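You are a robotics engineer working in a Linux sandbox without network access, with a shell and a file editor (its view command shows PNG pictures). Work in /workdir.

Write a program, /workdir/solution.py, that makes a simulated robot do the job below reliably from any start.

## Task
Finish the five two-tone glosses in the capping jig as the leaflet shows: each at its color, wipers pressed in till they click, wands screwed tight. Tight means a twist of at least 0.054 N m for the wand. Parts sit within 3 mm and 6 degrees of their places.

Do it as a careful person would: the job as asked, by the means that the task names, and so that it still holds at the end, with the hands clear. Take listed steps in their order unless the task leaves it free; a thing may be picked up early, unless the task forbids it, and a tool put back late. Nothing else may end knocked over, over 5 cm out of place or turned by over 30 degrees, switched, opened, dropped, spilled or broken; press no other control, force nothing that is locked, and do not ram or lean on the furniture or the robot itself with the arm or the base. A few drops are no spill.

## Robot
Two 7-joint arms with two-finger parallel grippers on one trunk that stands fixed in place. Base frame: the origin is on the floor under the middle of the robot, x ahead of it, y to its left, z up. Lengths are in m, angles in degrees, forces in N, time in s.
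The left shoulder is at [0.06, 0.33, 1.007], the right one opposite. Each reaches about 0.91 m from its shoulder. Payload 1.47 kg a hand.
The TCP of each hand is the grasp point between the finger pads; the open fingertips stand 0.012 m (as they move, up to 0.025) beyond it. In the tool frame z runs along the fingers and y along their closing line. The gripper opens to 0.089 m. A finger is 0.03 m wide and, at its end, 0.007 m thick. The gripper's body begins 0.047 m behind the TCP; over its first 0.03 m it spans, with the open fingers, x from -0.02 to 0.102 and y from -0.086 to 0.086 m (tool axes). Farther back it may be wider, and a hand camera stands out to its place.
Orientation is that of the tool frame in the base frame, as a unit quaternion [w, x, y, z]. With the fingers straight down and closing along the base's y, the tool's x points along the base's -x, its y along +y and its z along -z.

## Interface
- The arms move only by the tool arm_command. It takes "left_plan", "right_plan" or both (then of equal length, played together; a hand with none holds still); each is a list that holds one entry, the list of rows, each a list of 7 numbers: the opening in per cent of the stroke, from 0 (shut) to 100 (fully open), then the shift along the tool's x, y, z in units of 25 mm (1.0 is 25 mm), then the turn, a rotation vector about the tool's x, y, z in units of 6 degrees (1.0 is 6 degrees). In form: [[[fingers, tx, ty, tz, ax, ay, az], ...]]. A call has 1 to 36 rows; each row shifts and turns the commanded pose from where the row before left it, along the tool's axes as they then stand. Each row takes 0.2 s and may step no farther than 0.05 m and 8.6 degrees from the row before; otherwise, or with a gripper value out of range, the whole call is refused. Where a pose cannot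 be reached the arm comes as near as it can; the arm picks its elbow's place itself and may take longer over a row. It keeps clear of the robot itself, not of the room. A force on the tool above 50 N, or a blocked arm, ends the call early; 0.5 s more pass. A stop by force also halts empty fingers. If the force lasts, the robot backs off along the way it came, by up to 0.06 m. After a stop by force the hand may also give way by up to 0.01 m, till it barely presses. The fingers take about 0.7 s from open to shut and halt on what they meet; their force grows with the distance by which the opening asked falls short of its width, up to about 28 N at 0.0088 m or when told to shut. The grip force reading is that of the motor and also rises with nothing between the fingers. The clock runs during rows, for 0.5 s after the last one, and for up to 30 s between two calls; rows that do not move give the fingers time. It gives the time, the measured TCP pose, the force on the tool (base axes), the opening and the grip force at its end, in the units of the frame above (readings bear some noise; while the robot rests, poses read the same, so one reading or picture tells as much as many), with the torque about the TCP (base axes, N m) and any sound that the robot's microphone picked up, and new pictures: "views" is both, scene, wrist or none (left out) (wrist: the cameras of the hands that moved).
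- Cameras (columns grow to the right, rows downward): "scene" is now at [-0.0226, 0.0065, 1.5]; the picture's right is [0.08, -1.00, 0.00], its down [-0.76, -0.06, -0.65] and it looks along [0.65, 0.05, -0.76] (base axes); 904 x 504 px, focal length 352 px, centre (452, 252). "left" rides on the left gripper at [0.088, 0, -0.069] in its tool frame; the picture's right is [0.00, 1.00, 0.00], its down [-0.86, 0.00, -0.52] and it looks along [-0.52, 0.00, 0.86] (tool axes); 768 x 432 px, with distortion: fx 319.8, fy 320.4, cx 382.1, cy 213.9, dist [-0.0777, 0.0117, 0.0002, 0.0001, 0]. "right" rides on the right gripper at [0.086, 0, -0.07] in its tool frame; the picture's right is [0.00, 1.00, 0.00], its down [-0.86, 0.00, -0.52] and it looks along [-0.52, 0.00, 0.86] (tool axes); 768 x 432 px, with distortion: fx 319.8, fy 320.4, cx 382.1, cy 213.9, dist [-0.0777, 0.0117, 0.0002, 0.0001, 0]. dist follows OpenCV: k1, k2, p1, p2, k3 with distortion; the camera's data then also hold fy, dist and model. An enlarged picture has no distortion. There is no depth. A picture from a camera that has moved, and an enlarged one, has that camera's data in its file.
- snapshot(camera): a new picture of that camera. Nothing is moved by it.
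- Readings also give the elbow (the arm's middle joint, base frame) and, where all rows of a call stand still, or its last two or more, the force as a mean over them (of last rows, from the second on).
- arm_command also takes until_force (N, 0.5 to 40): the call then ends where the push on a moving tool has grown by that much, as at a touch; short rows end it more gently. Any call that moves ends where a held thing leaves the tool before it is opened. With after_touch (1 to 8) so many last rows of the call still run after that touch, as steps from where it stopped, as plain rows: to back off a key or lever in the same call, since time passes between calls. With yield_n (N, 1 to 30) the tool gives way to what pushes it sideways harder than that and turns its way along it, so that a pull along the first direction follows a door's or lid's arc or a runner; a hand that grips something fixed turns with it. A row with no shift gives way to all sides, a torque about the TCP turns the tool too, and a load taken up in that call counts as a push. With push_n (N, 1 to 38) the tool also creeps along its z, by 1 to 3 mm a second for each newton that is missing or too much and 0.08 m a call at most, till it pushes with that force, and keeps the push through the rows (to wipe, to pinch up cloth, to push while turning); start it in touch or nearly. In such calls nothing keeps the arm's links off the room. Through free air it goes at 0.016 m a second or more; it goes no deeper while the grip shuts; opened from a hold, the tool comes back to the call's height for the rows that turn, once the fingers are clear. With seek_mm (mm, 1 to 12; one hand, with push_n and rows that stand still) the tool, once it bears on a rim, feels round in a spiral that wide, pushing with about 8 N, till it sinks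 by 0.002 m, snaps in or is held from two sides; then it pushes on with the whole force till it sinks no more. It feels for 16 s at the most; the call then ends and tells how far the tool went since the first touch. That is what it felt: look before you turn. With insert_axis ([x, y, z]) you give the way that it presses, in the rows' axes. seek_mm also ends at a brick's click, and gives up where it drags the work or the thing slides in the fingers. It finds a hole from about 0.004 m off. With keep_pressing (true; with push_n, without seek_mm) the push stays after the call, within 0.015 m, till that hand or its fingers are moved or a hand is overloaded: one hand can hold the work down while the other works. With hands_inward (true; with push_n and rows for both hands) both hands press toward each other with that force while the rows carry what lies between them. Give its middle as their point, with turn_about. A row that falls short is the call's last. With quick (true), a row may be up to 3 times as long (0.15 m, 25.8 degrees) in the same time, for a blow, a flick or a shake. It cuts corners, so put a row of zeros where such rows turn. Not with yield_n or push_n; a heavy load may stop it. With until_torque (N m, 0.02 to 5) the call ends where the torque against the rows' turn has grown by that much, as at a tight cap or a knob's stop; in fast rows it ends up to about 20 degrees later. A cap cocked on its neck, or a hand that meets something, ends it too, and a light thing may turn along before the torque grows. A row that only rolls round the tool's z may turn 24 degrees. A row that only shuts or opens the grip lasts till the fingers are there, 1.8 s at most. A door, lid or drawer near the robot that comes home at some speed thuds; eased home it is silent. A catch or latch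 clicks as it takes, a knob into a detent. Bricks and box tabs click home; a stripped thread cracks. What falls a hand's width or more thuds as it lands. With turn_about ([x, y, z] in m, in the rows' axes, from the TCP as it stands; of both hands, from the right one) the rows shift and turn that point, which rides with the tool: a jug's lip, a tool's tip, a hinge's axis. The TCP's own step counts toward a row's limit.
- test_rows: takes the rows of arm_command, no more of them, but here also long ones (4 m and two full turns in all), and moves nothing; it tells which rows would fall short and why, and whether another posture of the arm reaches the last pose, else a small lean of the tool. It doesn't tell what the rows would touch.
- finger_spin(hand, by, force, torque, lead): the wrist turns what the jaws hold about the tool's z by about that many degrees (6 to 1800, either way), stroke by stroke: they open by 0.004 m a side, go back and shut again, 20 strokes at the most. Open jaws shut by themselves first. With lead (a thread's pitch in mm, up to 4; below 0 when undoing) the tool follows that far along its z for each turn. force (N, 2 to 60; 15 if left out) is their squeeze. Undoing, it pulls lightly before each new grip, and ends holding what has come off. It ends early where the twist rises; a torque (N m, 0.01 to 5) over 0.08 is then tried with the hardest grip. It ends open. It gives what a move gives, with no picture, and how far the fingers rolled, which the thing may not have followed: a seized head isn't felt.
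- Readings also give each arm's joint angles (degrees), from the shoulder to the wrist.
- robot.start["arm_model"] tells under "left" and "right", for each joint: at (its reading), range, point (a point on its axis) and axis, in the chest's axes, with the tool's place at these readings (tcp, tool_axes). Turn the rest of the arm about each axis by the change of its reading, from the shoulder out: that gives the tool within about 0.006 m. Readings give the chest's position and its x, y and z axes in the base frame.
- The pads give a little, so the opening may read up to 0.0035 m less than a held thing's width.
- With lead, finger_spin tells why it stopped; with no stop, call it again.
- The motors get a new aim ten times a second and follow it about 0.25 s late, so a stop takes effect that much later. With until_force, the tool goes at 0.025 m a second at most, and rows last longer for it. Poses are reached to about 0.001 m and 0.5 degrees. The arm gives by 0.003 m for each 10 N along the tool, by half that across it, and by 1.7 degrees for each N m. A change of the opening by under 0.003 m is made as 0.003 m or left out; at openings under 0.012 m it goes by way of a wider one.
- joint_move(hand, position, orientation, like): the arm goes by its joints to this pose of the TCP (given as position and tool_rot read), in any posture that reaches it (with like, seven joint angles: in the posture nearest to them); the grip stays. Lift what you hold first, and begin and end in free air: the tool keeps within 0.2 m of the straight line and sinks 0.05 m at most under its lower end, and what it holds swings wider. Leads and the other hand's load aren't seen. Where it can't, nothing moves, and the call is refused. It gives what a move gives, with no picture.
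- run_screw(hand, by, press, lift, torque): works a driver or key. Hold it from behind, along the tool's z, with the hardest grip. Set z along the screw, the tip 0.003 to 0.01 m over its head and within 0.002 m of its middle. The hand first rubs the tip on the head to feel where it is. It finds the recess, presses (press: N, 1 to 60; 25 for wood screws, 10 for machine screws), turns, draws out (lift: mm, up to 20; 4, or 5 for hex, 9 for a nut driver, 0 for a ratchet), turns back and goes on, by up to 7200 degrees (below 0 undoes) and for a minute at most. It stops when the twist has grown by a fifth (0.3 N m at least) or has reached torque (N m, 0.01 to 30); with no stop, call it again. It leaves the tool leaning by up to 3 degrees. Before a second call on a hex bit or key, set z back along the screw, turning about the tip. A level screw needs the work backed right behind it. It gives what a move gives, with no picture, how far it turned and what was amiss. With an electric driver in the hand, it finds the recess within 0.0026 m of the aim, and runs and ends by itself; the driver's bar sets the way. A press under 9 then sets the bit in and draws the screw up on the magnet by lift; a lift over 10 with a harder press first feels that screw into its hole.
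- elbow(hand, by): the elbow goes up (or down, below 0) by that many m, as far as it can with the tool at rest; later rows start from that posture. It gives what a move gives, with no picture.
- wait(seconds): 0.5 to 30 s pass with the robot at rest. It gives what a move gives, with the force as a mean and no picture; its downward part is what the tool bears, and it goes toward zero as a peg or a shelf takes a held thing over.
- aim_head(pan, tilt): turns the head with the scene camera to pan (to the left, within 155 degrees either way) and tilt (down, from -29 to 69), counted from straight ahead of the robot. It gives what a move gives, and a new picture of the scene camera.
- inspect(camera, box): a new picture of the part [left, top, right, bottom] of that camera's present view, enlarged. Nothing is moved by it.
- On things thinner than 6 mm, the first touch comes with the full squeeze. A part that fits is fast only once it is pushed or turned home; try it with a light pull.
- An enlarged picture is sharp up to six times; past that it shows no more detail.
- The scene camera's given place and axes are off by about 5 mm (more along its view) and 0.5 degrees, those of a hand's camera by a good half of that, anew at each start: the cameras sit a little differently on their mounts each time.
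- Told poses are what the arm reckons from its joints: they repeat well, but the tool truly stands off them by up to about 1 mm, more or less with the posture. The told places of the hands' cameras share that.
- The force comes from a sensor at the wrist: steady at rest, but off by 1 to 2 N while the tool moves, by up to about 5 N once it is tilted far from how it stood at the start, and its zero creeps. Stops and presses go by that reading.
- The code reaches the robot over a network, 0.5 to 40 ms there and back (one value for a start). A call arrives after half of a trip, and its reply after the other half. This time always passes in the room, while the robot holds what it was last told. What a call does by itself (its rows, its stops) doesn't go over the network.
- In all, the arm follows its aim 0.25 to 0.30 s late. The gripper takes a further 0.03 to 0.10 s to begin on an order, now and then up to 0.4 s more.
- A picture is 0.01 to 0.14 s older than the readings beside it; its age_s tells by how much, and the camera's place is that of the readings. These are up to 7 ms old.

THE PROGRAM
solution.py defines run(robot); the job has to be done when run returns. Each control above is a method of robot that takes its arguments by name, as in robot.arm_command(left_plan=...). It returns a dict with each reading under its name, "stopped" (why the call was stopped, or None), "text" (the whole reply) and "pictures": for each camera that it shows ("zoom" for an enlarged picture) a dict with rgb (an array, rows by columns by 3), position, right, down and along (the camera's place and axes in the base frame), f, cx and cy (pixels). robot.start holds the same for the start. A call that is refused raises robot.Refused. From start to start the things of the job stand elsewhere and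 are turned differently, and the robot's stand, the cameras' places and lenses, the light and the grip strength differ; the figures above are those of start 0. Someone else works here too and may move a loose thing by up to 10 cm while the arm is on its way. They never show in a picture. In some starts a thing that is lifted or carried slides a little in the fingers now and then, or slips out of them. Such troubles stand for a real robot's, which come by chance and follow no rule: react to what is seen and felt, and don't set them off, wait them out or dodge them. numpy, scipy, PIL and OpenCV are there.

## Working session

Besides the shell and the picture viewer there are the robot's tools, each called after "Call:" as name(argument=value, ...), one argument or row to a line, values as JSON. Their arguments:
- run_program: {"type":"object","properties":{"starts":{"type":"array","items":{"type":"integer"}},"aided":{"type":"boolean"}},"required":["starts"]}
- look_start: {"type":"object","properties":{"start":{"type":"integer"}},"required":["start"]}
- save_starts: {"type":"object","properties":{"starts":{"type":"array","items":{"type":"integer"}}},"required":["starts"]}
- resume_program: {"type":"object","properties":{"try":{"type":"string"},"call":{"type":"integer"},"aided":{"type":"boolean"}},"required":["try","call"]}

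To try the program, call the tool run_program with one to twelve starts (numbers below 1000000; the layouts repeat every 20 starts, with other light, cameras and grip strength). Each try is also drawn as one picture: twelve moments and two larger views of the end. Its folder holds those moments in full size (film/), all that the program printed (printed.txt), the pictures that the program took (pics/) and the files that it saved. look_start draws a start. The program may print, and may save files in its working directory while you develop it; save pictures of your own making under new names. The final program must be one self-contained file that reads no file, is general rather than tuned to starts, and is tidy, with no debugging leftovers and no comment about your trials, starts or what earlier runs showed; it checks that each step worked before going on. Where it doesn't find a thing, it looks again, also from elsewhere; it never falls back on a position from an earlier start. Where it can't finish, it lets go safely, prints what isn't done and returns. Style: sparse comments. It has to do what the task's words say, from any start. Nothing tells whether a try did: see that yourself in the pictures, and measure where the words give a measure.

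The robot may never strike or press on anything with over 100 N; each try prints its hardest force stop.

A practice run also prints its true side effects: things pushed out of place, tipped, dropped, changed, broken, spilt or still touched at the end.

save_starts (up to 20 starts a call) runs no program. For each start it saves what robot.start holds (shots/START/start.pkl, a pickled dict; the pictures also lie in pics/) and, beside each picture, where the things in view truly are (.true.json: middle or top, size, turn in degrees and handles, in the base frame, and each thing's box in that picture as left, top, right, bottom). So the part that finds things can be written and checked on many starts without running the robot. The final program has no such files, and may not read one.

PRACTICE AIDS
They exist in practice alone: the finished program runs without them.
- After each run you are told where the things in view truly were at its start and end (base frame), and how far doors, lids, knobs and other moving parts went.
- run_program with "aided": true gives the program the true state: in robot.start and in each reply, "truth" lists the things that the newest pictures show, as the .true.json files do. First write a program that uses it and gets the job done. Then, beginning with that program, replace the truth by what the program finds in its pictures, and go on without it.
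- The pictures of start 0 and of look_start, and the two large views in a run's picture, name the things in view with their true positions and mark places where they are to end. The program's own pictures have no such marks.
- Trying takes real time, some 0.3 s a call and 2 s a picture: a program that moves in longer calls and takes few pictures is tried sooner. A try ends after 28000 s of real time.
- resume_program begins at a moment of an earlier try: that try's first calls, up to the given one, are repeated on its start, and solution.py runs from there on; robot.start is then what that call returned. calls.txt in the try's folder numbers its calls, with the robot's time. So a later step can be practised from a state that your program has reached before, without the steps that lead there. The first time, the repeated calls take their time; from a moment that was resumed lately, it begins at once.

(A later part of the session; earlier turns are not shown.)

```bash
cd /workdir && sed -n 1,540p solution.py
```

```text
"""Caps five lip glosses in their jig: barrels by colour, then wipers, then wands."""
import itertools
import math

import cv2
import numpy as np
from scipy.optimize import linear_sum_assignment
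from scipy.spatial.transform import Rotation

MM = 0.001
X, Y, UP = np.eye(3)


class Trouble(Exception):
    pass


# ---------------------------------------------------------------- geometry

def turn(rotvec_deg):
    return Rotation.from_rotvec(np.radians(rotvec_deg)).as_matrix()


def rotvec(R):
    return np.degrees(Rotation.from_matrix(R).as_rotvec())


def unit(v):
    return v / np.maximum(np.linalg.norm(v, axis=-1, keepdims=True), 1e-12)


def wrap(angle, period=360.0):
    return (angle + period / 2) % period - period / 2


def bearing(v):
    return math.degrees(math.atan2(v[1], v[0]))


def apart(a, b):
    return math.hypot(a[0] - b[0], a[1] - b[1])


def level(angle):
    return np.array([math.cos(math.radians(angle)), math.sin(math.radians(angle)), 0.0])


def angle_between(a, b):
    return math.degrees(math.acos(np.clip(unit(a) @ unit(b), -1, 1)))


class Pose:
    def __init__(self, R, p):
        self.R, self.p = np.array(R, float), np.array(p, float)

    def __matmul__(self, other):
        return Pose(self.R @ other.R, self.p + self.R @ other.p)

    def inverse(self):
        return Pose(self.R.T, -self.R.T @ self.p)

    def apply(self, points):
        return points @ self.R.T + self.p

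    def shifted(self, shift):
        return Pose(self.R, self.p + shift)

    def turned(self, R, about):
        return Pose(R @ self.R, about + R @ (self.p - about))

    def raised(self, height):
        return self.shifted(UP * height)

    def towards(self, other, share):
        return Pose(self.R @ turn(rotvec(self.R.T @ other.R) * share), self.p + (other.p - self.p) * share)

    @property
    def yaw(self):
        return bearing(self.R[:, 0])


def upright(p, yaw=0.0):
    return Pose(turn(UP * yaw), p)


def facing(heading, lean):
    """Tool axes: fingers down, leaning towards the heading, camera on that side."""
    return turn(UP * heading) @ turn([0, -lean, 0]) @ np.diag([1.0, -1.0, -1.0])


def fingertip(gap):
    """How far the fingertips stand beyond the TCP; the linkage swings on an arc."""
    return math.sqrt(0.055 ** 2 - (gap / 2 - 0.009) ** 2) - 0.0298


# ---------------------------------------------------------------- pictures

def sample(image, uv):
    flat = uv.reshape(-1, 2).astype(np.float32)
    padded = np.zeros((-(-len(flat) // 1024) * 1024, 2), np.float32)
    padded[:len(flat)] = flat
    out = cv2.remap(image, padded.reshape(-1, 1024, 2), None, cv2.INTER_LINEAR)
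    return out.reshape((-1,) + image.shape[2:])[:len(flat)].reshape(uv.shape[:-1] + image.shape[2:])


class View:
    """A picture with the pose of its camera (columns of R: right, down, along)."""

    def __init__(self, picture, camera):
        self.rgb = picture['rgb']
        self.camera = camera
        self.focal = np.array([picture['f'], picture.get('fy', picture['f'])], float)
        self.centre = np.array([picture['cx'], picture['cy']], float) - 0.5
        self.radial = picture['dist'][:2] if 'dist' in picture else (0.0, 0.0)
        self.size = np.array(self.rgb.shape[1::-1])
        self.slope_cache = {}

    def project(self, points):
        q = (points - self.camera.p) @ self.camera.R
        n = np.clip(q[..., :2] / np.maximum(q[..., 2:], 1e-4), -3, 3)
        r2 = (n * n).sum(-1, keepdims=True)
        return n * (1 + self.radial[0] * r2 + self.radial[1] * r2 * r2) * self.focal + self.centre

    def inside(self, uv, margin=3):
        return ((uv >= margin) & (uv < self.size - margin)).all(-1)

    def pixel_size(self, point):
        return (point - self.camera.p) @ self.camera.R[:, 2] / self.focal[0]

    def colours(self, points):
        return sample(self.rgb, self.project(points)).astype(float)

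    def normals(self, points, tangents):
        uv = self.project(points)
        along = unit(self.project(points + 1e-4 * tangents) - uv)
        return uv, np.stack([along[..., 1], -along[..., 0]], -1)

    def slopes(self, blur):
        blur = 2 ** (round(2 * math.log2(max(blur, 1.0))) / 2)
        if blur not in self.slope_cache:
            logs = np.log(self.rgb.astype(np.float32) + 25)
            soft = cv2.GaussianBlur(np.dstack([logs, np.ptp(logs, axis=2)]), (0, 0), blur)
            self.slope_cache[blur] = [cv2.Sobel(soft, cv2.CV_32F, 1 - k, k) * (blur / 3.2) for k in (0, 1)]
        return self.slope_cache[blur]

    def contrast(self, uv, normals, sign, blur):
        """Step in log colour across an outline. A sign asks for a rise in brightness (1) or saturation (2)
        along the normal, or for a fall if it is negative."""
        gx, gy = (sample(g, uv) for g in self.slopes(blur))
        nx, ny = normals[..., :1], normals[..., 1:]
        across, along = gx * nx + gy * ny, gx * ny - gy * nx
        rise = np.where(np.abs(sign) == 2, across[..., 3], across[..., :3].mean(-1)) * np.sign(sign)
        step = np.where(sign == 0, np.sqrt((across[..., :3] ** 2).mean(-1)), rise)
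        return np.maximum(step - np.sqrt((along[..., :3] ** 2).mean(-1)), 0)

    def snap(self, uv, normals, sign, reach):
        """Offset along each normal to the likeliest edge, and that edge's contrast."""
        steps = np.arange(-reach, reach + 0.01, 0.5)
        tangents = np.stack([-normals[:, 1], normals[:, 0]], -1)
        line = uv[:, None] + steps[None, :, None] * normals[:, None]
        profile = sum(self.contrast(line + k * tangents[:, None], normals[:, None], sign[:, None], 1.0)
                      for k in (-2.0, 0.0, 2.0)) / 3
        mid = profile[:, 1:-1]
        peaks = np.where((mid >= profile[:, :-2]) & (mid >= profile[:, 2:]), mid, 0)
        best = (np.sqrt(peaks) * np.exp(-(steps[1:-1] / reach) ** 2)).argmax(1)
        rows = np.arange(len(uv))
        a, b, c = (profile[rows, best + k] for k in range(3))
        offset = steps[best + 1] + 0.25 * np.clip((c - a) / np.maximum(2 * b - a - c, 1e-6), -2, 2)
        return offset, peaks[rows, best] * self.inside(uv, reach + 3)


# ---------------------------------------------------------------- outline fitting
# An outline is an array of rows (point, tangent, sign) in the frame of its thing.
# A freedom is (shift in m, turn in degrees) per unit, both in the frame of the pictures.

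def segment(a, b, count, sign=0):
    a, b = np.array(a, float) * MM, np.array(b, float) * MM
    points = a + (b - a) * ((np.arange(count) + 0.5) / count)[:, None]
    return np.column_stack([points, np.tile(unit(b - a), (count, 1)), np.full(count, sign)])


def arc(radius, z, count, middle=0.0, span=360.0, sign=0):
    t = np.radians(middle + span * ((np.arange(count) + 0.5) / count - 0.5))
    zero = np.zeros(count)
    return np.column_stack([radius * MM * np.cos(t), radius * MM * np.sin(t), zero + z * MM,
                            -np.sin(t), np.cos(t), zero, zero + sign])


def shifts(*axes):
    return np.array([[*(np.array(a) * MM), 0, 0, 0] for a in axes], float)


def turns(*axes):
    return np.array([[0, 0, 0, *a] for a in axes], float)


def varied(pose, freedoms, amounts):
    twist = np.atleast_2d(amounts) @ freedoms
    return turn(twist[:, 3:]) @ pose.R, pose.p + twist[:, :3]


def placed(outline, R, p):
    flipped = R.transpose(0, 2, 1)
    return outline[:, :3] @ flipped + p[:, None], outline[:, 3:6] @ flipped


def search(sights, pose, freedoms, spans, steps, blur):
    """Best pose on a grid round the given one. Sights are pairs of a view and an outline maker."""
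    grid = np.array(list(itertools.product(
        *(np.arange(-round(s / d), round(s / d) + 1) * d for s, d in zip(spans, steps)))))
    score = np.zeros(len(grid))
    for view, shape in sights:
        outline = shape(pose, view.camera.p)
        outline = outline[::max(1, len(outline) // 90)]
        for first in range(0, len(grid), 2000):
            uv, normals = view.normals(*placed(outline, *varied(pose, freedoms, grid[first:first + 2000])))
            step = view.contrast(uv, normals, outline[:, 6], blur / view.pixel_size(pose.p))
            score[first:first + 2000] += (step / (step + 0.1)).mean(1)
    R, p = varied(pose, freedoms, grid[score.argmax()])
    return Pose(R[0], p[0])


def refine(sights, pose, freedoms, sigmas, reaches=(8, 5, 3, 3, 2), prior=None):
    """Pulls the outline onto the edges. Gives the pose and the share of the outline that lies on one."""
    prior = prior or pose
    count = len(freedoms)
    probes = np.vstack([np.zeros(count), 0.05 * np.eye(count)])
    stiffness = np.diag(1 / np.square(sigmas))
    share = 0.0
    for reach in reaches:
        rows, offsets, steps = [], [], []
        for view, shape in sights:
            outline = shape(pose, view.camera.p)
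            uv, normals = view.normals(*placed(outline, *varied(pose, freedoms, probes)))
            seen = view.inside(uv[0], reach + 3)
            if seen.sum() < 12:
                return pose, 0.0
            offset, step = view.snap(uv[0, seen], normals[0, seen], outline[seen, 6], reach)
            rows.append((((uv[1:] - uv[0]) * normals[0]).sum(-1) / 0.05).T[seen])
            offsets.append(offset)
            steps.append(step)
        J, offset, step = np.vstack(rows), np.concatenate(offsets), np.concatenate(steps)
        away = np.r_[pose.p - prior.p, rotvec(pose.R @ prior.R.T)]
        away = np.linalg.lstsq(freedoms.T, away, rcond=None)[0]
        trust = step ** 2 / (step ** 2 + 0.04 ** 2)
        amounts = np.zeros(count)
        for scale in np.geomspace(reach / 2, 0.6, 5):
            w = trust / (1 + ((offset - J @ amounts) / scale) ** 2) ** 1.5
            amounts = np.linalg.solve((J.T * w) @ J + stiffness, (J.T * w) @ offset - stiffness @ away)
        share = float(np.mean((step > 0.025) & (np.abs(offset - J @ amounts) < 1.2)))
        R, p = varied(pose, freedoms, amounts)
        pose = Pose(R[0], p[0])
    return pose, share


def scan(view, outline, height, yaws, cell, count):
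    """The likeliest places of a flat outline that lies level at this height."""
    frame = (np.array([[0, 0], [0, 1], [1, 0], [1, 1]]) * view.size - view.centre) / view.focal
    rays = np.column_stack([frame, np.ones(4)]) @ view.camera.R.T
    corners = view.camera.p + rays * ((height - view.camera.p[2]) / np.minimum(rays[:, 2:], -0.3))
    xs, ys = (np.arange(corners[:, k].min(), corners[:, k].max(), cell) for k in (0, 1))
    plane = np.stack(np.meshgrid(xs, ys, [height], indexing='ij'), -1)[:, :, 0]
    seen = view.inside(view.project(plane))
    blur = cell / view.pixel_size(corners.mean(0))
    pad = int(np.linalg.norm(outline[:, :2], axis=1).max() / cell) + 2
    responses = {}

    def response(angle, sign):
        key = round(angle / 15) % (24 if sign else 12), sign
        if key not in responses:
            step = view.contrast(*view.normals(plane, level(15 * key[0])), sign, blur)
            responses[key] = np.pad(seen * step / (step + 0.1), pad).astype(np.float32)
        return responses[key]

    angles = np.round(np.degrees(np.arctan2(outline[:, 4], outline[:, 3])))
    scores = np.zeros((len(yaws),) + seen.shape, np.float32)
    for score, yaw in zip(scores, yaws):
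        spots = np.round(outline[:, :3] @ turn(UP * yaw).T / cell).astype(int) + pad
        for (i, j, _), angle, sign in zip(spots, angles + yaw, outline[:, 6]):
            score += response(angle, sign)[i:i + len(xs), j:j + len(ys)]
    best = scores.max(0)
    peaks = np.argwhere((best == cv2.dilate(best, np.ones((15, 15)))) & (best > 0))
    peaks = peaks[np.argsort(-best[tuple(peaks.T)])[:count]]
    return [upright(plane[i, j], yaws[scores[:, i, j].argmax()]) for i, j in peaks]


def locate(view, outline, guess, span, yaw_span=0):
    """Fits a thing that stands upright at a known height."""
    sights = [(view, outline)]
    freedoms = np.vstack([shifts(X, Y), turns(UP)])
    step = max(0.5, span / 8)
    pose = search(sights, guess, freedoms, (span, span, yaw_span), (step, step, 4), 0.7 * step * MM)
    return refine(sights, pose, freedoms, (3, 3, 3 if yaw_span else 0.01), (5, 3, 3, 2))


def hue(colours):
    """Angle and strength of the median colour."""
    r, g, b = np.median(np.log(colours.reshape(-1, 3) + 8), axis=0)
    chroma = np.array([r - (g + b) / 2, (g - b) * math.sqrt(0.75)])
    return bearing(chroma), float(np.linalg.norm(chroma))


def patch(middle, across, down):
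    steps = np.linspace(-1, 1, 9)
    return (middle + steps[:, None, None] * across + steps[None, :, None] * down).reshape(-1, 3) * MM


# ---------------------------------------------------------------- the things
# Sizes are in mm. The frame of a thing lies in the middle of its top.

def rectangle(y, half_x, half_y, counts):
    c = [[-half_x, y - half_y, 0], [half_x, y - half_y, 0], [half_x, y + half_y, 0], [-half_x, y + half_y, 0]]
    return np.vstack([segment(c[k], c[(k + 1) % 4], counts[k % 2]) for k in range(4)])


def sight_radius(outline, eye, z):
    """How far from the axis the lines of sight to an outline pass this level."""
    points = outline[:, :3] / MM
    crossing = points + (eye - points) * ((z - points[:, 2:]) / (eye[2] - points[:, 2:]))
    return np.hypot(crossing[:, 0], crossing[:, 1])


def unhidden(outline, eye, radius, z):
    """Leaves out what a level disc hides."""
    return outline[(outline[:, 2] / MM >= z) | (sight_radius(outline, eye, z) > radius + 0.3)]


def seen_from(pose, eye):
    return pose.inverse().apply(eye) / MM


POCKETS = (-100, -50, 0, 50, 100)
JIG = np.vstack([rectangle(0, 31.75, 129.9, (8, 30))] + [rectangle(y, 12.78, 12.78, (6, 6)) for y in POCKETS])
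NECK = np.vstack([arc(8.4, 0, 30), arc(6.9, 0, 30, sign=-1)])
FLANGE = np.vstack([arc(8.63, 0, 40), arc(5.8, 0, 32)])
CAP = np.vstack([arc(10.8, 0, 36), arc(11.95, -1.3, 36)])


def finger_outline(gap, sides):
    lines = [segment([16.8, 6.88, -3], [16.8, 6.88, -12], 10), segment([15.8, 3.3, -1.6], [15.8, 5.8, -1.6], 6),
             segment([-10, 0, -1.5], [12, 0, -1.5], 16), segment([-13.8, 0, -5], [-13.8, 0, -27], 16)]
    if gap < 0.06:
        lines += [segment([8.43, 14, -17], [8.43, 14, -33], 12), segment([8.43, 9.5, -11.5], [8.43, 11.5, -11.5], 5)]
    finger = np.vstack(lines) + [0, gap / 2, fingertip(gap), 0, 0, 0, 0]
    outline = np.vstack([finger * [1, side, 1, 1, side, 1, 1] for side in sides])
    return lambda pose, eye: outline


def jig_outline(pose, eye):
    return JIG


def barrel_outline(pose, eye, in_pocket=False):
    eye = seen_from(pose, eye)
    shown = [eye @ level(90 * k) > 13 for k in range(4)]
    bands = [(-15, 16, -2)] + ([] if in_pocket else [(-63.05, 16, 2), (-70.4, 8, 0)])
    lines = [arc(8.5, -12, 12, bearing(eye), 140)] if math.hypot(*eye[:2]) > 30 else []
    for k in range(4):
        out, across = level(90 * k), level(90 * k + 90)
        for z, count, sign in [(-11.2, 8, 0)] + bands * int(shown[k]):
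            lines.append(segment(12 * out - 10 * across + UP * z, 12 * out + 10 * across + UP * z, count, sign))
        if shown[k] != shown[(k + 1) % 4]:
            corner = 11.83 * (out + across)
            lines.append(segment(corner - UP * 17, corner - UP * (45 if in_pocket else 63), 12))
    return np.vstack([NECK, unhidden(unhidden(np.vstack(lines), eye, 8.5, 0), eye, 8.5, -6)])


def neck_outline(pose, eye):
    return barrel_outline(pose, eye, in_pocket=True)


def flange_outline(pose, eye):
    return FLANGE


def held_wiper_outline(pose, eye):
    eye = seen_from(pose, eye)
    near = bearing(eye)
    bore = arc(3.3, -15.8, 30)
    return np.vstack([arc(8.63, 0, 14, near, 110), arc(8.63, 0, 14, near + 180, 110), arc(5.8, 0, 28),
                      unhidden(arc(8.63, -2, 12, near, 100), eye, 8.63, 0),
                      unhidden(arc(6.07, -13.4, 20, near, 150), eye, 8.7, -2), bore[sight_radius(bore, eye, 0) < 5.5]])


def wand_outline(pose, eye):
    eye = seen_from(pose, eye)
    half = math.degrees(math.acos(min(1.0, 11.95 / math.hypot(*eye[:2]))))
    flanks = [11.95 * level(bearing(eye) + side * half) for side in (-1, 1)]
    below = [arc(11.95, -36.2, 20, bearing(eye), 2 * half)] + [segment(f - UP * 4, f - UP * 34, 10) for f in flanks]
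    return np.vstack([CAP, *below]) if half > 30 else CAP


def label_hue(view, jig, y):
    return hue(view.colours(jig.apply(patch(np.array([-32, y, -17]), 8 * Y, 3 * UP))))


def barrel_hue(view, pose):
    face = level(90 * round(bearing(seen_from(pose, view.camera.p)) / 90))
    return hue(view.colours(pose.apply(patch(12 * face - 26 * UP, 8 * np.cross(UP, face), 8 * UP))))


def is_barrel(view, pose):
    eye = seen_from(pose, view.camera.p)
    return np.abs(eye[:2]).max() > 12 + 0.12 * eye[2] and barrel_hue(view, pose)[1] > 0.15


def is_wiper(view, pose):
    bore, flange, around = (np.median(view.colours(pose.apply(arc(r, 0, 24)[:, :3]))) for r in (3.5, 7.2, 11))
    return flange > max(1.15 * bore, around)


def is_wand(view, pose):
    top, flank = arc(6, 0, 24), arc(11.95, -12, 24, bearing(seen_from(pose, view.camera.p)), 90)
    tones = [hue(view.colours(pose.apply(ring[:, :3]))) for ring in (top, flank)]
    return any(abs(wrap(angle - 45)) < 30 and strength > 0.15 for angle, strength in tones)


class Kind:
    """A kind of part, with its outlines when it stands ready, when it is held and when it is in the jig.

    Over the jig's top: `stored` is its top on the tray, `mouth` the opening that it goes into, `placed` its top there.
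    It goes `sink` deep into that opening and may be let go `slack` short of that. Its point `depth` under the top is
    held at the tool's point `pinch`. `tray` is where the search for it starts, from the jig, at the height `overview`.
    """

    def __init__(self, name, top, outlines, looks_right, least_lean=0, **sizes):
        self.name, self.top, self.looks_right, self.least_lean = name, top, looks_right, least_lean
        self.outline, self.held_outline, self.placed_outline = outlines
        self.__dict__.update({key: np.multiply(value, MM) for key, value in sizes.items()})
        self.sink = self.mouth + self.length - self.placed


BARREL = Kind('barrel', NECK, (barrel_outline, barrel_outline, neck_outline), is_barrel,
              length=71, width=24, stored=41, mouth=0, placed=47, slack=4,
              opening=31, depth=22, pinch=(0, 0, 10), tray=(-50, 280, 0), overview=266)
WIPER = Kind('wiper', FLANGE, (flange_outline, held_wiper_outline, flange_outline), is_wiper, least_lean=20,
             length=16, width=17.2, stored=-14, mouth=47, placed=50, slack=9,
             opening=27, depth=1, pinch=(-4, 0, 19), tray=(-100, -300, 0), overview=166)
WAND = Kind('wand', CAP, (wand_outline, wand_outline, wand_outline), is_wand,
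            length=83, width=24, stored=56, mouth=49, placed=77, slack=3,
            opening=32, depth=14, pinch=(0, 0, 10), tray=(-20, -300, 0), overview=236)


def find_parts(view, kind, height):
    found = []
    for guess in scan(view, kind.top, height, [0], MM, 14):
        pose, share = locate(view, kind.outline, guess, 1.5, 44 * (kind is BARREL))
        if share > 0.55 and kind.looks_right(view, pose):
            found.append(pose)
    return found


def fit_jig(view, guess, span=8):
    sights = [(view, jig_outline)]
    freedoms = np.vstack([shifts(X, Y, UP), turns(UP)])
    pose = search(sights, guess, freedoms, (span, span, 1.5 * span, span // 4), (span / 4, span / 4, span / 3, 1),
                  span / 6 * MM)
    return refine(sights, pose, freedoms, (9, 9, 9, 3), (5, 3, 3, 2))


def fit_held(view, kind, tool, held):
    """The pose of a part in the hand, where it may have slid or swung. A wiper may also be cocked sideways."""
    sights = [(view, kind.held_outline)]
    tilts = turns(tool.R[:, 1], np.cross(tool.R[:, 1], UP))
    freedoms = np.vstack([shifts(*tool.R.T), tilts])
    expected = tool @ held
    rolls, sigmas = ((0, -5, 5), (3, 0.3, 3, 2, 2)) if kind is WIPER else ((0,), (3, 0.1, 3, 2, 0.01))
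    angles = list(itertools.product(range(-12, 13, 2), rolls))
    pose, share = refine(sights, expected, freedoms, sigmas)
    fits = [(pose, share + 0.02)]
    pose = search(sights, expected.raised(-6 * MM), freedoms, (6, 0, 10, 10, 0), (0.75, 1, 1, 2, 1), 0.4 * MM)
    for _ in range(2):
        swung = map(Pose, *varied(Pose(expected.R, pose.p), tilts, angles))
        fits += [refine(sights, guess, freedoms, sigmas) for guess in swung]
        pose, _ = max(fits, key=lambda fit: fit[1] - 0.004 * angle_between(fit[0].R[:, 2], expected.R[:, 2]))
    return tool.inverse() @ pose


# ---------------------------------------------------------------- the arms

STROKE = 0.089
JIG_TOP = 0.794


def clear_height(hanging=0.0):
    """The TCP's height at which the fingers, or what hangs from them, pass over all parts."""
    return JIG_TOP + WAND.placed + 0.014 + max(hanging, 0.035)


class Hand:
    def __init__(self, robot, name):
        self.robot, self.name = robot, name
        self.side = 1 if name == 'left' else -1
        self.sounds, self.calibrated = '', False
        self.read(robot.start)
        self.aim, self.opening = self.pose, self.gap
        self.lens = robot.start['pictures'][name]
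        axes = Rotation.from_matrix(np.column_stack([self.lens[key] for key in ('right', 'down', 'along')]))
        self.told_mount = self.mount = self.pose.inverse() @ Pose(axes.as_matrix(), self.lens['position'])
        model = robot.start['arm_model'][name]
        joints = np.array(model['point'])
        self.shoulder = joints[1] + robot.start['chest position']
        self.span = np.linalg.norm(joints[3] - joints[1]) + np.linalg.norm(joints[5] - joints[3])
        wrist = self.pose.R.T @ (model['tcp'] - joints[5])
        self.wrist_back, self.wrist_aside = wrist[2], math.hypot(*wrist[:2])

    def read(self, reply):
        w, x, y, z = reply[self.name + '_tool_rot']
        self.pose = Pose(Rotation.from_quat([x, y, z, w]).as_matrix(), reply[self.name + '_position'])
        self.gap = reply[self.name + '_finger_gap']
        self.force = np.array(reply[self.name + '_force'])
        self.torque = np.array(reply[self.name + '_wrist_torque'])
        self.roll = reply[self.name + '_joint angles'][6]
        self.sounds += str(reply.get('heard', ''))

    def reaches(self, pose):
        to_wrist = pose.R.T @ (pose.p - self.shoulder) - UP * self.wrist_back
        return math.hypot(to_wrist[2], math.hypot(*to_wrist[:2]) - self.wrist_aside) < self.span - 0.024

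    def heading_to(self, point):
        return bearing(point - self.shoulder)

    def lean_for(self, stations, least=0):
        """The smallest lean that reaches all of these pairs of a point and a heading."""
        for lean in range(least, 56):
            if all(self.reaches(Pose(facing(heading, lean), point)) for point, heading in stations):
                return lean
        raise Trouble(f'a place is out of reach of the {self.name} arm')

    def row(self, shift=(0, 0, 0), rotation=(0, 0, 0)):
        return [min(100.0, 100 * self.opening / STROKE), *map(float, np.divide(shift, 0.025)),
                *map(float, np.divide(rotation, 6))]

    def send(self, rows, **limits):
        """Runs the rows; tells whether one of the limits ended them."""
        for first in range(0, len(rows), 36):
            reply = self.robot.arm_command(**{self.name + '_plan': [rows[first:first + 36]]}, **limits)
            self.read(reply)
            if reply['stopped']:
                self.aim = self.pose
```

```bash
cd /workdir && sed -n 540,1053p solution.py
```

```text
                self.aim = self.pose
                if not limits:
                    raise Trouble(f'the {self.name} arm was stopped: {reply["stopped"]}')
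                return True
        if np.linalg.norm(self.pose.p - self.aim.p) > 2 * MM or np.abs(rotvec(self.pose.R.T @ self.aim.R)).max() > 1.5:
            self.aim = self.pose
        return False

    def move(self, *poses, step=0.04, rest=1, **limits):
        rows = []
        for pose in poses:
            start = self.aim
            count = math.ceil(max(np.linalg.norm(pose.p - start.p) / step,
                                  np.linalg.norm(rotvec(start.R.T @ pose.R)) / 8.4, 1))
            for k in range(count):
                following = start.towards(pose, (k + 1) / count)
                change = self.aim.inverse() @ following
                rows.append(self.row(change.p, rotvec(change.R)))
                self.aim = following
        return self.send(rows + [self.row()] * rest, **limits)

    def travel(self, target, height):
        """Up, across at this height of the TCP or higher, and down."""
        over = [pose.raised(max(0.0, height - pose.p[2])) for pose in (self.aim, target)]
        self.move(*over, target, step=0.035, rest=2)
        if np.linalg.norm(self.pose.p - target.p) > 6 * MM:
            raise Trouble(f'the {self.name} arm fell short')

    def home_in(self, target, clearances):
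        """Comes down towards the target in stages, each of which takes out most of the error of the last."""
        for clearance in clearances:
            self.aim = self.aim.towards(self.pose, 0.7)
            self.move(target.raised(clearance), step=0.01)
        self.aim = self.aim.towards(self.pose, 0.5)

    def open_to(self, opening):
        if opening != self.opening:
            self.opening = opening
            self.send([self.row()])

    def look(self, points=None, margin=0.0):
        """A picture, enlarged round these points if there are any."""
        if points is None:
            reply = self.robot.snapshot(camera=self.name)
        else:
            whole = View(self.lens, self.pose @ self.mount)
            uv = whole.project(np.atleast_2d(points))
            half = np.ptp(uv, axis=0) / 2 + margin / whole.pixel_size(np.atleast_2d(points).mean(0))
            half = whole.size * np.clip((half / whole.size).max(), 0.1, 0.5)
            middle = np.clip((uv.min(0) + uv.max(0)) / 2, half, whole.size - half)
            box = [int(round(v)) for v in (*(middle - half), *(middle + half))]
            reply = self.robot.inspect(camera=self.name, box=box)
        return View(next(iter(reply['pictures'].values())), self.pose @ self.mount)

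    def calibrate(self):
        """Finds how the camera really sits, from the outline of the fingers."""
        sights = []
        for opening, groups in ((STROKE, ([-1], [1])), (0.05, ([-1, 1],)), (0.02, ([-1, 1],))):
            self.opening = opening
            self.send([self.row()] * 6)
            for sides in groups:
                shape = finger_outline(self.gap, sides)
                view = self.look(self.pose.apply(shape(None, None)[:, :3]), 9 * MM)
                view.camera = self.told_mount
                sights.append((view, shape))
        pose = search(sights, upright([0, 0, 0]), shifts(*self.told_mount.R.T), (6, 6, 12), (1, 1, 2), 0.6 * MM)
        pose, share = refine(sights, pose, np.vstack([shifts(X, Y, UP), turns(X, Y, UP)]), (9, 9, 9, 0.5, 0.5, 0.5),
                             (12, 8, 5, 3, 3, 2))
        if share > 0.8:
            self.mount, self.calibrated = pose.inverse() @ self.told_mount, True
        return share > 0.8

    def park(self):
        self.travel(Pose(facing(0, 0), [0.36, 0.36 * self.side, 1.08]), clear_height())

    def get_ready(self):
        """Lifts the hand clear and rolls its camera to the outer side."""
        self.move(self.aim.raised(max(0.0, 1.1 - self.aim.p[2])),
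                  Pose(self.aim.R, [0.4, self.aim.p[1] / 2 + 0.15 * self.side, 1.1]))
        angle = wrap(self.aim.yaw)
        if abs(angle) > 90:
            angle = math.copysign(angle % 360 if self.roll * self.side > 0 else -angle % 360, self.roll * self.side)
        count = math.ceil(abs(angle) / 23) or 1
        self.aim = self.aim @ upright([0, 0, 0], angle)
        self.send([self.row(rotation=UP * angle / count)] * count + [self.row()])
        self.park()


# ---------------------------------------------------------------- the job

THREAD_LENGTH = 4.5 * MM
THREAD_PITCH = 3 * MM
FIRM_TWIST = 0.12
EASY_REACH = 0.8
MOST_SETBACKS = 7
STEPS = {'barrel': 'barrel put in', 'wiper': 'wiper put in', 'click': 'wiper pressed home',
         'wand': 'wand put in', 'twist': 'wand screwed tight'}


def heading_for(hand, kind, pose):
    return wrap(pose.yaw, 90) if kind is BARREL else hand.heading_to(pose.p)


def grasp_of(kind, part, heading, lean):
    R = facing(heading, lean)
    return Pose(R, part.p - UP * kind.depth - R @ kind.pinch)


def plan_grasp(hand, kind, part, *others):
    """A grasp with a lean at which the other places are in reach too."""
    height = clear_height(kind.length)
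    stations = [(np.array([*pose.p[:2], height]), heading_for(hand, kind, pose)) for pose in (part, *others)]
    return grasp_of(kind, part, stations[0][1], hand.lean_for(stations, kind.least_lean))


def sight(hand, kind, outline, guess, grasp):
    """Goes over a part and measures it from close by."""
    hand.open_to(kind.opening)
    hand.travel(grasp.raised(kind.depth + 0.032), clear_height())
    view = hand.look([guess.p, guess.p - UP * min(kind.length, 0.071)], 0.028)
    part, share = locate(view, outline, guess, 6, 8 * (kind is BARREL))
    if share < (0.45 if kind is WAND else 0.55):
        raise Trouble(f'a {kind.name} is not where it should be')
    return part, view


def reach_round(hand, kind, grasp):
    hand.move(grasp.raised(kind.depth + 0.03), step=0.02)
    hand.home_in(grasp, [kind.depth + 0.02])
    if hand.move(grasp, step=0.005, until_force=4):
        raise Trouble(f'the fingers did not get round a {kind.name}')


def close_on(hand, kind):
    hand.open_to(0.0)
    if abs(hand.gap - kind.width) > 2 * MM:
        raise Trouble(f'the fingers missed a {kind.name}')


class Load:
    """A part in the hand: where it stood, its pose in the hand, and the pocket that it is meant for."""

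    def __init__(self, hand, kind, origin, index):
        self.hand, self.kind, self.origin, self.index = hand, kind, origin, index
        self.held = hand.pose.inverse() @ origin
        self.held.p[1] = 0.0

    @property
    def top(self):
        return (self.hand.pose @ self.held).p

    @property
    def gone(self):
        return abs(self.hand.gap - self.kind.width) > 3 * MM

    def tool_at(self, place):
        return place @ self.held.inverse()


class Job:
    def __init__(self, robot):
        self.troubles = Trouble, robot.Refused
        self.left, self.right = Hand(robot, 'left'), Hand(robot, 'right')
        self.busy = self.load = None
        self.jig = self.tones = self.tray_end = self.vacated = None
        self.stock = {}
        self.done = {step: set() for step in STEPS}
        self.turned = [0.0] * len(POCKETS)
        self.setbacks = 0

    def open_pockets(self, step):
        return [index for index in range(len(POCKETS)) if index not in self.done[step]]

    def pocket(self, index, over_jig=0.0):
        return self.jig @ upright([0, POCKETS[index] * MM, over_jig])

    def sunk(self, index, further=0.0):
        """How far the thread has drawn a wand down."""
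        return min(THREAD_PITCH * (self.turned[index] + further) / 360, THREAD_LENGTH)

    def in_jig(self, point):
        x, y, _ = self.jig.inverse().apply(point)
        return abs(x) < 0.035 and abs(y) < 0.133

    def use(self, hand):
        if self.busy not in (None, hand):
            self.busy.park()
        self.busy = hand
        return hand

    def hand_for(self, *places):
        """Wipers and wands stand on the right; the left hand only takes those that spare the right one a stretch."""
        left, right = (max(apart(hand.shoulder, place.p) for place in places) for hand in (self.left, self.right))
        return self.use(self.left if right > max(left, EASY_REACH) else self.right)

    # ---- looking round

    def stand_at(self, hand, offset):
        hand.travel(Pose(facing(self.jig.yaw, 31), self.jig.apply(np.array(offset) * MM)), clear_height())

    def find_jig(self, hand):
        for spot in ([0.55, 0.05], [0.62, 0.05], [0.48, 0.05], [0.55, -0.12], [0.55, 0.2]):
            hand.travel(Pose(facing(0, 31), [*spot, 1.06]), clear_height())
            view = hand.look()
            for guess in scan(view, JIG, JIG_TOP, np.arange(-45, 46, 3), 2 * MM, 3):
                pose, share = fit_jig(view, guess)
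                if share > 0.87 - 0.03 * self.setbacks:
                    self.jig = pose
                    return
        raise Trouble('the jig was not found')

    def calibrate(self, hand):
        for offset in ([-90, 0, 56], [-60, 0, 120], [-90, 70, 56], [-90, -70, 56]):
            self.stand_at(hand, offset)
            if hand.calibrate():
                return
        raise Trouble(f'the {hand.name} camera does not show the fingers clearly')

    def read_jig(self, hand):
        """Measures the jig from close by and gives the hues of its labels."""
        for offset in ([-125, 0, 80], [-125, 0, 120], [-150, 20, 100]):
            self.stand_at(hand, offset)
            view = hand.look(self.jig.apply(JIG[:, :3]), 15 * MM)
            pose, share = fit_jig(view, self.jig)
            labels = [label_hue(view, pose, y) for y in POCKETS]
            if share > 0.8 and all(strength > 0.2 for _, strength in labels):
                self.jig = pose
                return [angle for angle, _ in labels]
        raise Trouble('the labels of the jig could not be read')

    def survey(self, hand, kind):
        """Finds the parts of a kind that are still to be put in; gives them with the views that showed them."""
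        self.use(hand)
        found = []
        for x, y in ([0, 0], [-60, -60], [60, 60], [-60, 60], [60, -60]):
            middle = self.jig.apply(kind.tray + np.array([x, y * hand.side, 0]) * MM)
            stand = middle + X * 0.04 + UP * kind.overview
            hand.travel(Pose(facing(0, hand.lean_for([(stand, 0)], 12)), stand), clear_height())
            hand.open_to(STROKE)
            view = hand.look(middle + UP * kind.stored + np.array([[0.09, 0.17, 0], [-0.09, -0.17, 0]]), 0.02)
            for pose in find_parts(view, kind, middle[2] + kind.stored):
                if not self.in_jig(pose.p) and all(apart(pose.p, other.p) > 0.015 for other, _ in found):
                    found.append((pose, view))
            if len(found) >= len(self.open_pockets(kind.name)):
                break
        if not found:
            raise Trouble(f'no {kind.name} was found')
        self.stock[kind] = sorted((pose for pose, _ in found), key=lambda pose: pose.p[1] * hand.side)
        return found

    def look_round(self):
        for hand in (self.left, self.right):
            hand.get_ready()
        hand = self.use(self.left)
        self.find_jig(hand)
        self.calibrate(hand)
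        tones = self.read_jig(hand)
        hues = [barrel_hue(view, pose)[0] for pose, view in self.survey(hand, BARREL)]
        for barrel, index in zip(*linear_sum_assignment(wrap(np.subtract.outer(hues, tones)) ** 2)):
            tones[index] = hues[barrel]
        self.tones, self.tray_end = tones, self.stock[BARREL][-1].p[1]

    def bring_in_right_hand(self):
        hand = self.use(self.right)
        self.calibrate(hand)
        pose, share = fit_jig(hand.look(self.jig.apply(JIG[:, :3]), 15 * MM), self.jig, 4)
        if share > 0.5:
            self.jig = pose

    def sight_placed(self, hand, kind, index):
        guess = self.pocket(index, kind.placed - self.sunk(index))
        return sight(hand, kind, kind.placed_outline, guess, plan_grasp(hand, kind, guess))[0]

    # ---- picking up and setting down

    def is_cramped(self, barrel):
        """The hand is widest along its closing line: too wide for the tray's end, where the leaflet stands."""
        offsets = [barrel.inverse().apply(other.p) for other in self.stock[BARREL] if other is not barrel]
        return barrel.p[1] > self.tray_end - 0.015 or any(abs(x) < 0.03 and abs(y) < 0.038 for x, y, _ in offsets)

    def next_part(self, hand, kind):
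        if not self.stock.get(kind):
            self.survey(hand, kind)
        free = [part for part in self.stock[kind] if kind is not BARREL or not self.is_cramped(part)]
        part = free[self.setbacks % len(free)] if free else self.stock[kind][0]
        self.stock[kind].remove(part)
        return part if free or self.vacated is None else self.move_aside(hand, part)

    def grip(self, hand, kind, part, grasp, index):
        reach_round(hand, kind, grasp)
        close_on(hand, kind)
        self.load = Load(hand, kind, upright(part.p, grasp.yaw), index)
        hand.move(hand.aim.raised(0.012), step=0.004, rest=0)

    def set_down(self, hand, place):
        kind, target = self.load.kind, self.load.tool_at(place)
        hand.travel(target.raised(kind.sink + 0.012), clear_height(kind.length))
        hand.move(target.raised(-0.003), step=0.004, until_force=4)
        hand.open_to(kind.opening)
        self.load = None
        hand.move(hand.aim.raised(kind.depth + 0.03), step=0.02)

    def move_aside(self, hand, barrel):
        """Takes a barrel by its front and back and stands it where the one before it stood."""
        barrel, _ = sight(hand, BARREL, barrel_outline, barrel, grasp_of(BARREL, barrel, barrel.yaw - 90, -8))
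        self.grip(hand, BARREL, barrel, grasp_of(BARREL, barrel, barrel.yaw - 90, -8), None)
        self.set_down(hand, upright(self.vacated.p, barrel.yaw - 90))
        return upright(self.vacated.p, barrel.yaw)

    def fetch_barrel(self, hand):
        barrel = self.next_part(hand, BARREL)
        barrel, view = sight(hand, BARREL, barrel_outline, barrel, plan_grasp(hand, BARREL, barrel))
        tone = barrel_hue(view, barrel)[0]
        index = min(self.open_pockets('barrel'), key=lambda k: abs(wrap(self.tones[k] - tone)))
        self.grip(hand, BARREL, barrel, plan_grasp(hand, BARREL, barrel, self.pocket(index)), index)

    def fetch(self, kind, index):
        part, pocket = self.next_part(self.right, kind), self.pocket(index)
        hand = self.hand_for(part, pocket)
        part, _ = sight(hand, kind, kind.outline, part, plan_grasp(hand, kind, part, pocket))
        self.grip(hand, kind, part, plan_grasp(hand, kind, part, pocket), index)
        return hand

    # ---- putting in

    def aim(self, hand, mouth, heading):
        """Measures the load and the opening that it goes into in one picture; gives the opening's middle."""
        load, kind = self.load, self.load.kind
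        if load.gone:
            raise Trouble(f'a {kind.name} slipped out')
        points = [load.top, load.top - UP * kind.length, mouth.p, mouth.p - UP * 0.02]
        view = hand.look(points, 0.035 if kind is BARREL else 0.018)
        load.held = fit_held(view, kind, hand.pose, load.held)
        if kind is BARREL:
            jig, share = fit_jig(view, self.jig, 3)
            found = (jig @ self.jig.inverse() @ mouth).shifted(-0.7 * MM * level(heading))
        else:
            found, share = locate(view, neck_outline if kind is WIPER else flange_outline, mouth, 3)
        return np.array([*found.p[:2], mouth.p[2]]) if share > 0.4 else mouth.p

    def insert(self, hand):
        """Lowers the load into its place by feel and lets go; gives where its top then is."""
        load, kind = self.load, self.load.kind
        mouth = self.pocket(load.index, kind.mouth)
        heading = heading_for(hand, kind, mouth)
        standoff = level(heading) * (0.0 if kind is BARREL else 0.018)
        waiting = upright(mouth.p - standoff + UP * (kind.length + 0.012), heading)
        hand.travel(load.tool_at(waiting).raised(0.012), clear_height(kind.length))
        for attempt in range(9):
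            if hand.move(load.tool_at(waiting), step=0.006, rest=2, until_force=4):
                hand.move(hand.aim.raised(0.008), rest=2)
            spiral = level(heading + 43 + 137 * attempt) * 0.4 * MM * math.sqrt(attempt)
            seat = upright(self.aim(hand, mouth, heading) + UP * (kind.placed - kind.mouth), heading)
            target = load.tool_at(seat.shifted(spiral))
            over = target.raised(kind.sink + 0.012)
            hand.move(hand.aim.raised(max(0.0, over.p[2] - hand.aim.p[2])), over)
            hand.home_in(target.raised(kind.sink), (0.007, 0.003))
            hand.move(target.raised(0.004 if kind is WIPER else -0.002), step=0.003, until_force=4)
            if load.top[2] - seat.p[2] < kind.slack and not load.gone:
                hand.open_to(kind.opening)
                self.load = None
                self.done[kind.name].add(load.index)
                self.vacated = load.origin
                return seat
            hand.move(over, step=0.01)
        raise Trouble(f'a {kind.name} would not go in')

    def press(self, hand, seat, index):
        """Presses a wiper home with the lower edge of the fingertips."""
        heading = hand.heading_to(seat.p)
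        lean = hand.lean_for([(seat.p + UP * 0.06, heading)], 3)
        R = facing(heading, lean)
        touch = Pose(R, seat.p - R @ np.array([-min(lean * 2, 12.5) * MM, 0, fingertip(0.01)]))
        hand.move(hand.aim.raised(0.025), step=0.01, rest=0)
        hand.open_to(0.01)
        hand.move(touch.raised(0.015))
        hand.sounds = ''
        hand.move(touch.raised(-0.004), step=0.003, until_force=3)
        for force in (23, 32):
            hand.move(hand.aim.raised(-0.032), step=0.001, until_force=force)
            if 'snap' in hand.sounds:
                self.done['click'].add(index)
                break
        hand.move(touch.raised(0.02), step=0.01, rest=0)
        if index not in self.done['click']:
            raise Trouble('a wiper did not click')

    # ---- screwing

    @staticmethod
    def wring(hand, cap, unloaded):
        """Turns a snug cap on in small steps; tells whether the twist came up firm."""
        twist = 0.0
        for step in range(40):
            hand.move(hand.aim.turned(turn(-UP * (1.0 if twist < 0.07 else 0.5)), cap.p))
            twist = hand.torque[2] - unloaded
            if twist >= FIRM_TWIST:
                return True
            if step > 9 and twist < 0.03:
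                break
        return False

    def tighten(self, hand, index):
        """Turns a wand in strokes about its own axis, following the thread down."""
        cap = self.sight_placed(hand, WAND, index).raised(self.sunk(index))
        heading = hand.heading_to(cap.p)
        swing = 70 if hand.lean_for([(cap.p + UP * 0.05, heading)]) == 0 else 45
        lean = hand.lean_for([(cap.p + UP * 0.05, heading + k * swing) for k in (-1, 0, 1)])

        def station(angle, further=0.0):
            return grasp_of(WAND, cap.raised(-self.sunk(index, further)), heading + swing - angle, lean)

        def sweep(first, last):
            return np.linspace(first, last, math.ceil(abs(last - first) / 8) + 1)[1:]

        reach_round(hand, WAND, station(0))
        angle, snug, firm = 0.0, False, False
        for _ in range(30):
            if angle > 2 * swing - 30:
                hand.move(*map(station, sweep(angle, 0)))
                angle = 0.0
            unloaded = hand.torque[2]
            close_on(hand, WAND)
            if snug:
                snug, firm = False, self.wring(hand, cap, unloaded)
            else:
                snug = hand.move(*[station(a, a - angle) for a in sweep(angle, 2 * swing)], until_torque=0.05)
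            loaded = hand.torque[2]
            hand.open_to(WAND.opening)
            released = loaded - hand.torque[2]
            snug, firm = snug or released > 0.035, firm and released > FIRM_TWIST - 0.015
            reached = wrap(heading - hand.pose.yaw) + swing
            self.turned[index] += max(reached - angle, 0.0)
            angle = reached
            if firm or self.turned[index] > 1100:
                break
        hand.move(hand.aim.raised(0.045), step=0.015, rest=0)
        if not firm or self.turned[index] < 300:
            raise Trouble('a wand jammed early' if firm else 'a wand did not come tight')
        self.done['twist'].add(index)

    # ---- the order of work

    def next_step(self):
        if self.tones is None:
            self.look_round()
        elif self.open_pockets('barrel'):
            self.fetch_barrel(self.left)
            self.insert(self.left)
        elif not self.right.calibrated:
            self.bring_in_right_hand()
        elif self.open_pockets('click'):
            index = self.open_pockets('click')[-1]
            if index in self.done['wiper']:
                seat = self.sight_placed(self.hand_for(self.pocket(index)), WIPER, index)
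            else:
                seat = self.insert(self.fetch(WIPER, index))
            self.press(self.busy, seat, index)
        elif self.open_pockets('wand'):
            self.insert(self.fetch(WAND, self.open_pockets('wand')[-1]))
        else:
            index = self.open_pockets('twist')[0]
            self.tighten(self.use(self.left if self.pocket(index).p[1] > 0 else self.right), index)

    def let_go(self, hand):
        """Puts back what the hand carries, or else just loosens it, and lifts it clear."""
        hand.aim = hand.pose
        if self.load and not self.load.gone:
            self.set_down(hand, self.load.origin)
        elif hand.opening < hand.gap - 2 * MM:
            hand.open_to(min(hand.gap + 0.008, STROKE))
        self.load = None
        hand.move(hand.aim.raised(max(0.0, clear_height() - hand.aim.p[2])), step=0.02)

    def recover(self, hand):
        load = self.load
        fell_over_jig = load and load.gone and load.index is not None and self.in_jig(load.top)
        self.stock.clear()
        self.let_go(hand)
        hand.park()
        if fell_over_jig:
            self.sight_placed(hand, load.kind, load.index)
            self.done[load.kind.name].add(load.index)

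    def work(self):
        while self.open_pockets('twist') and self.setbacks < MOST_SETBACKS:
            try:
                if self.setbacks and self.busy:
                    self.recover(self.busy)
                self.next_step()
                self.setbacks = 0
            except self.troubles as trouble:
                self.setbacks += 1
                print('Setback:', trouble)

    def finish(self):
        for _ in range(3 if self.busy else 0):
            try:
                self.let_go(self.busy)
                self.use(None)
                break
            except self.troubles as trouble:
                print('Setback:', trouble)
        for step, words in STEPS.items():
            for index in self.open_pockets(step):
                print(f'Not done at pocket {index + 1} from the right: {words}')


def run(robot):
    job = Job(robot)
    try:
        job.work()
    finally:
        job.finish()
```

```bash
cd /workdir && ls runs runs/021* | head -60
```

```text
runs:
002_start7
003_start7
004_start7
005_start7
006_start7
007_start7
008_start7
009_start10
009_start13
009_start17
009_start3
009_start6
009_start7
010_start3
011_start13
012_start6
013_start6
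014_start13
014_start3
014_start6
014_start7
015_start20
015_start21
015_start22
015_start24
015_start25
015_start28
015_start29
015_start33
016_start30
016_start31
016_start32
016_start34
016_start35
016_start36
016_start37
016_start38
016_start39
016_start44
016_start48
016_start53
017_start40
017_start41
017_start42
017_start43
017_start45
017_start46
017_start47
017_start49
017_start52
017_start54
017_start59
017_start73
018_start52
018_start66
018_start72
018_start74
018_start79
018_start93
```

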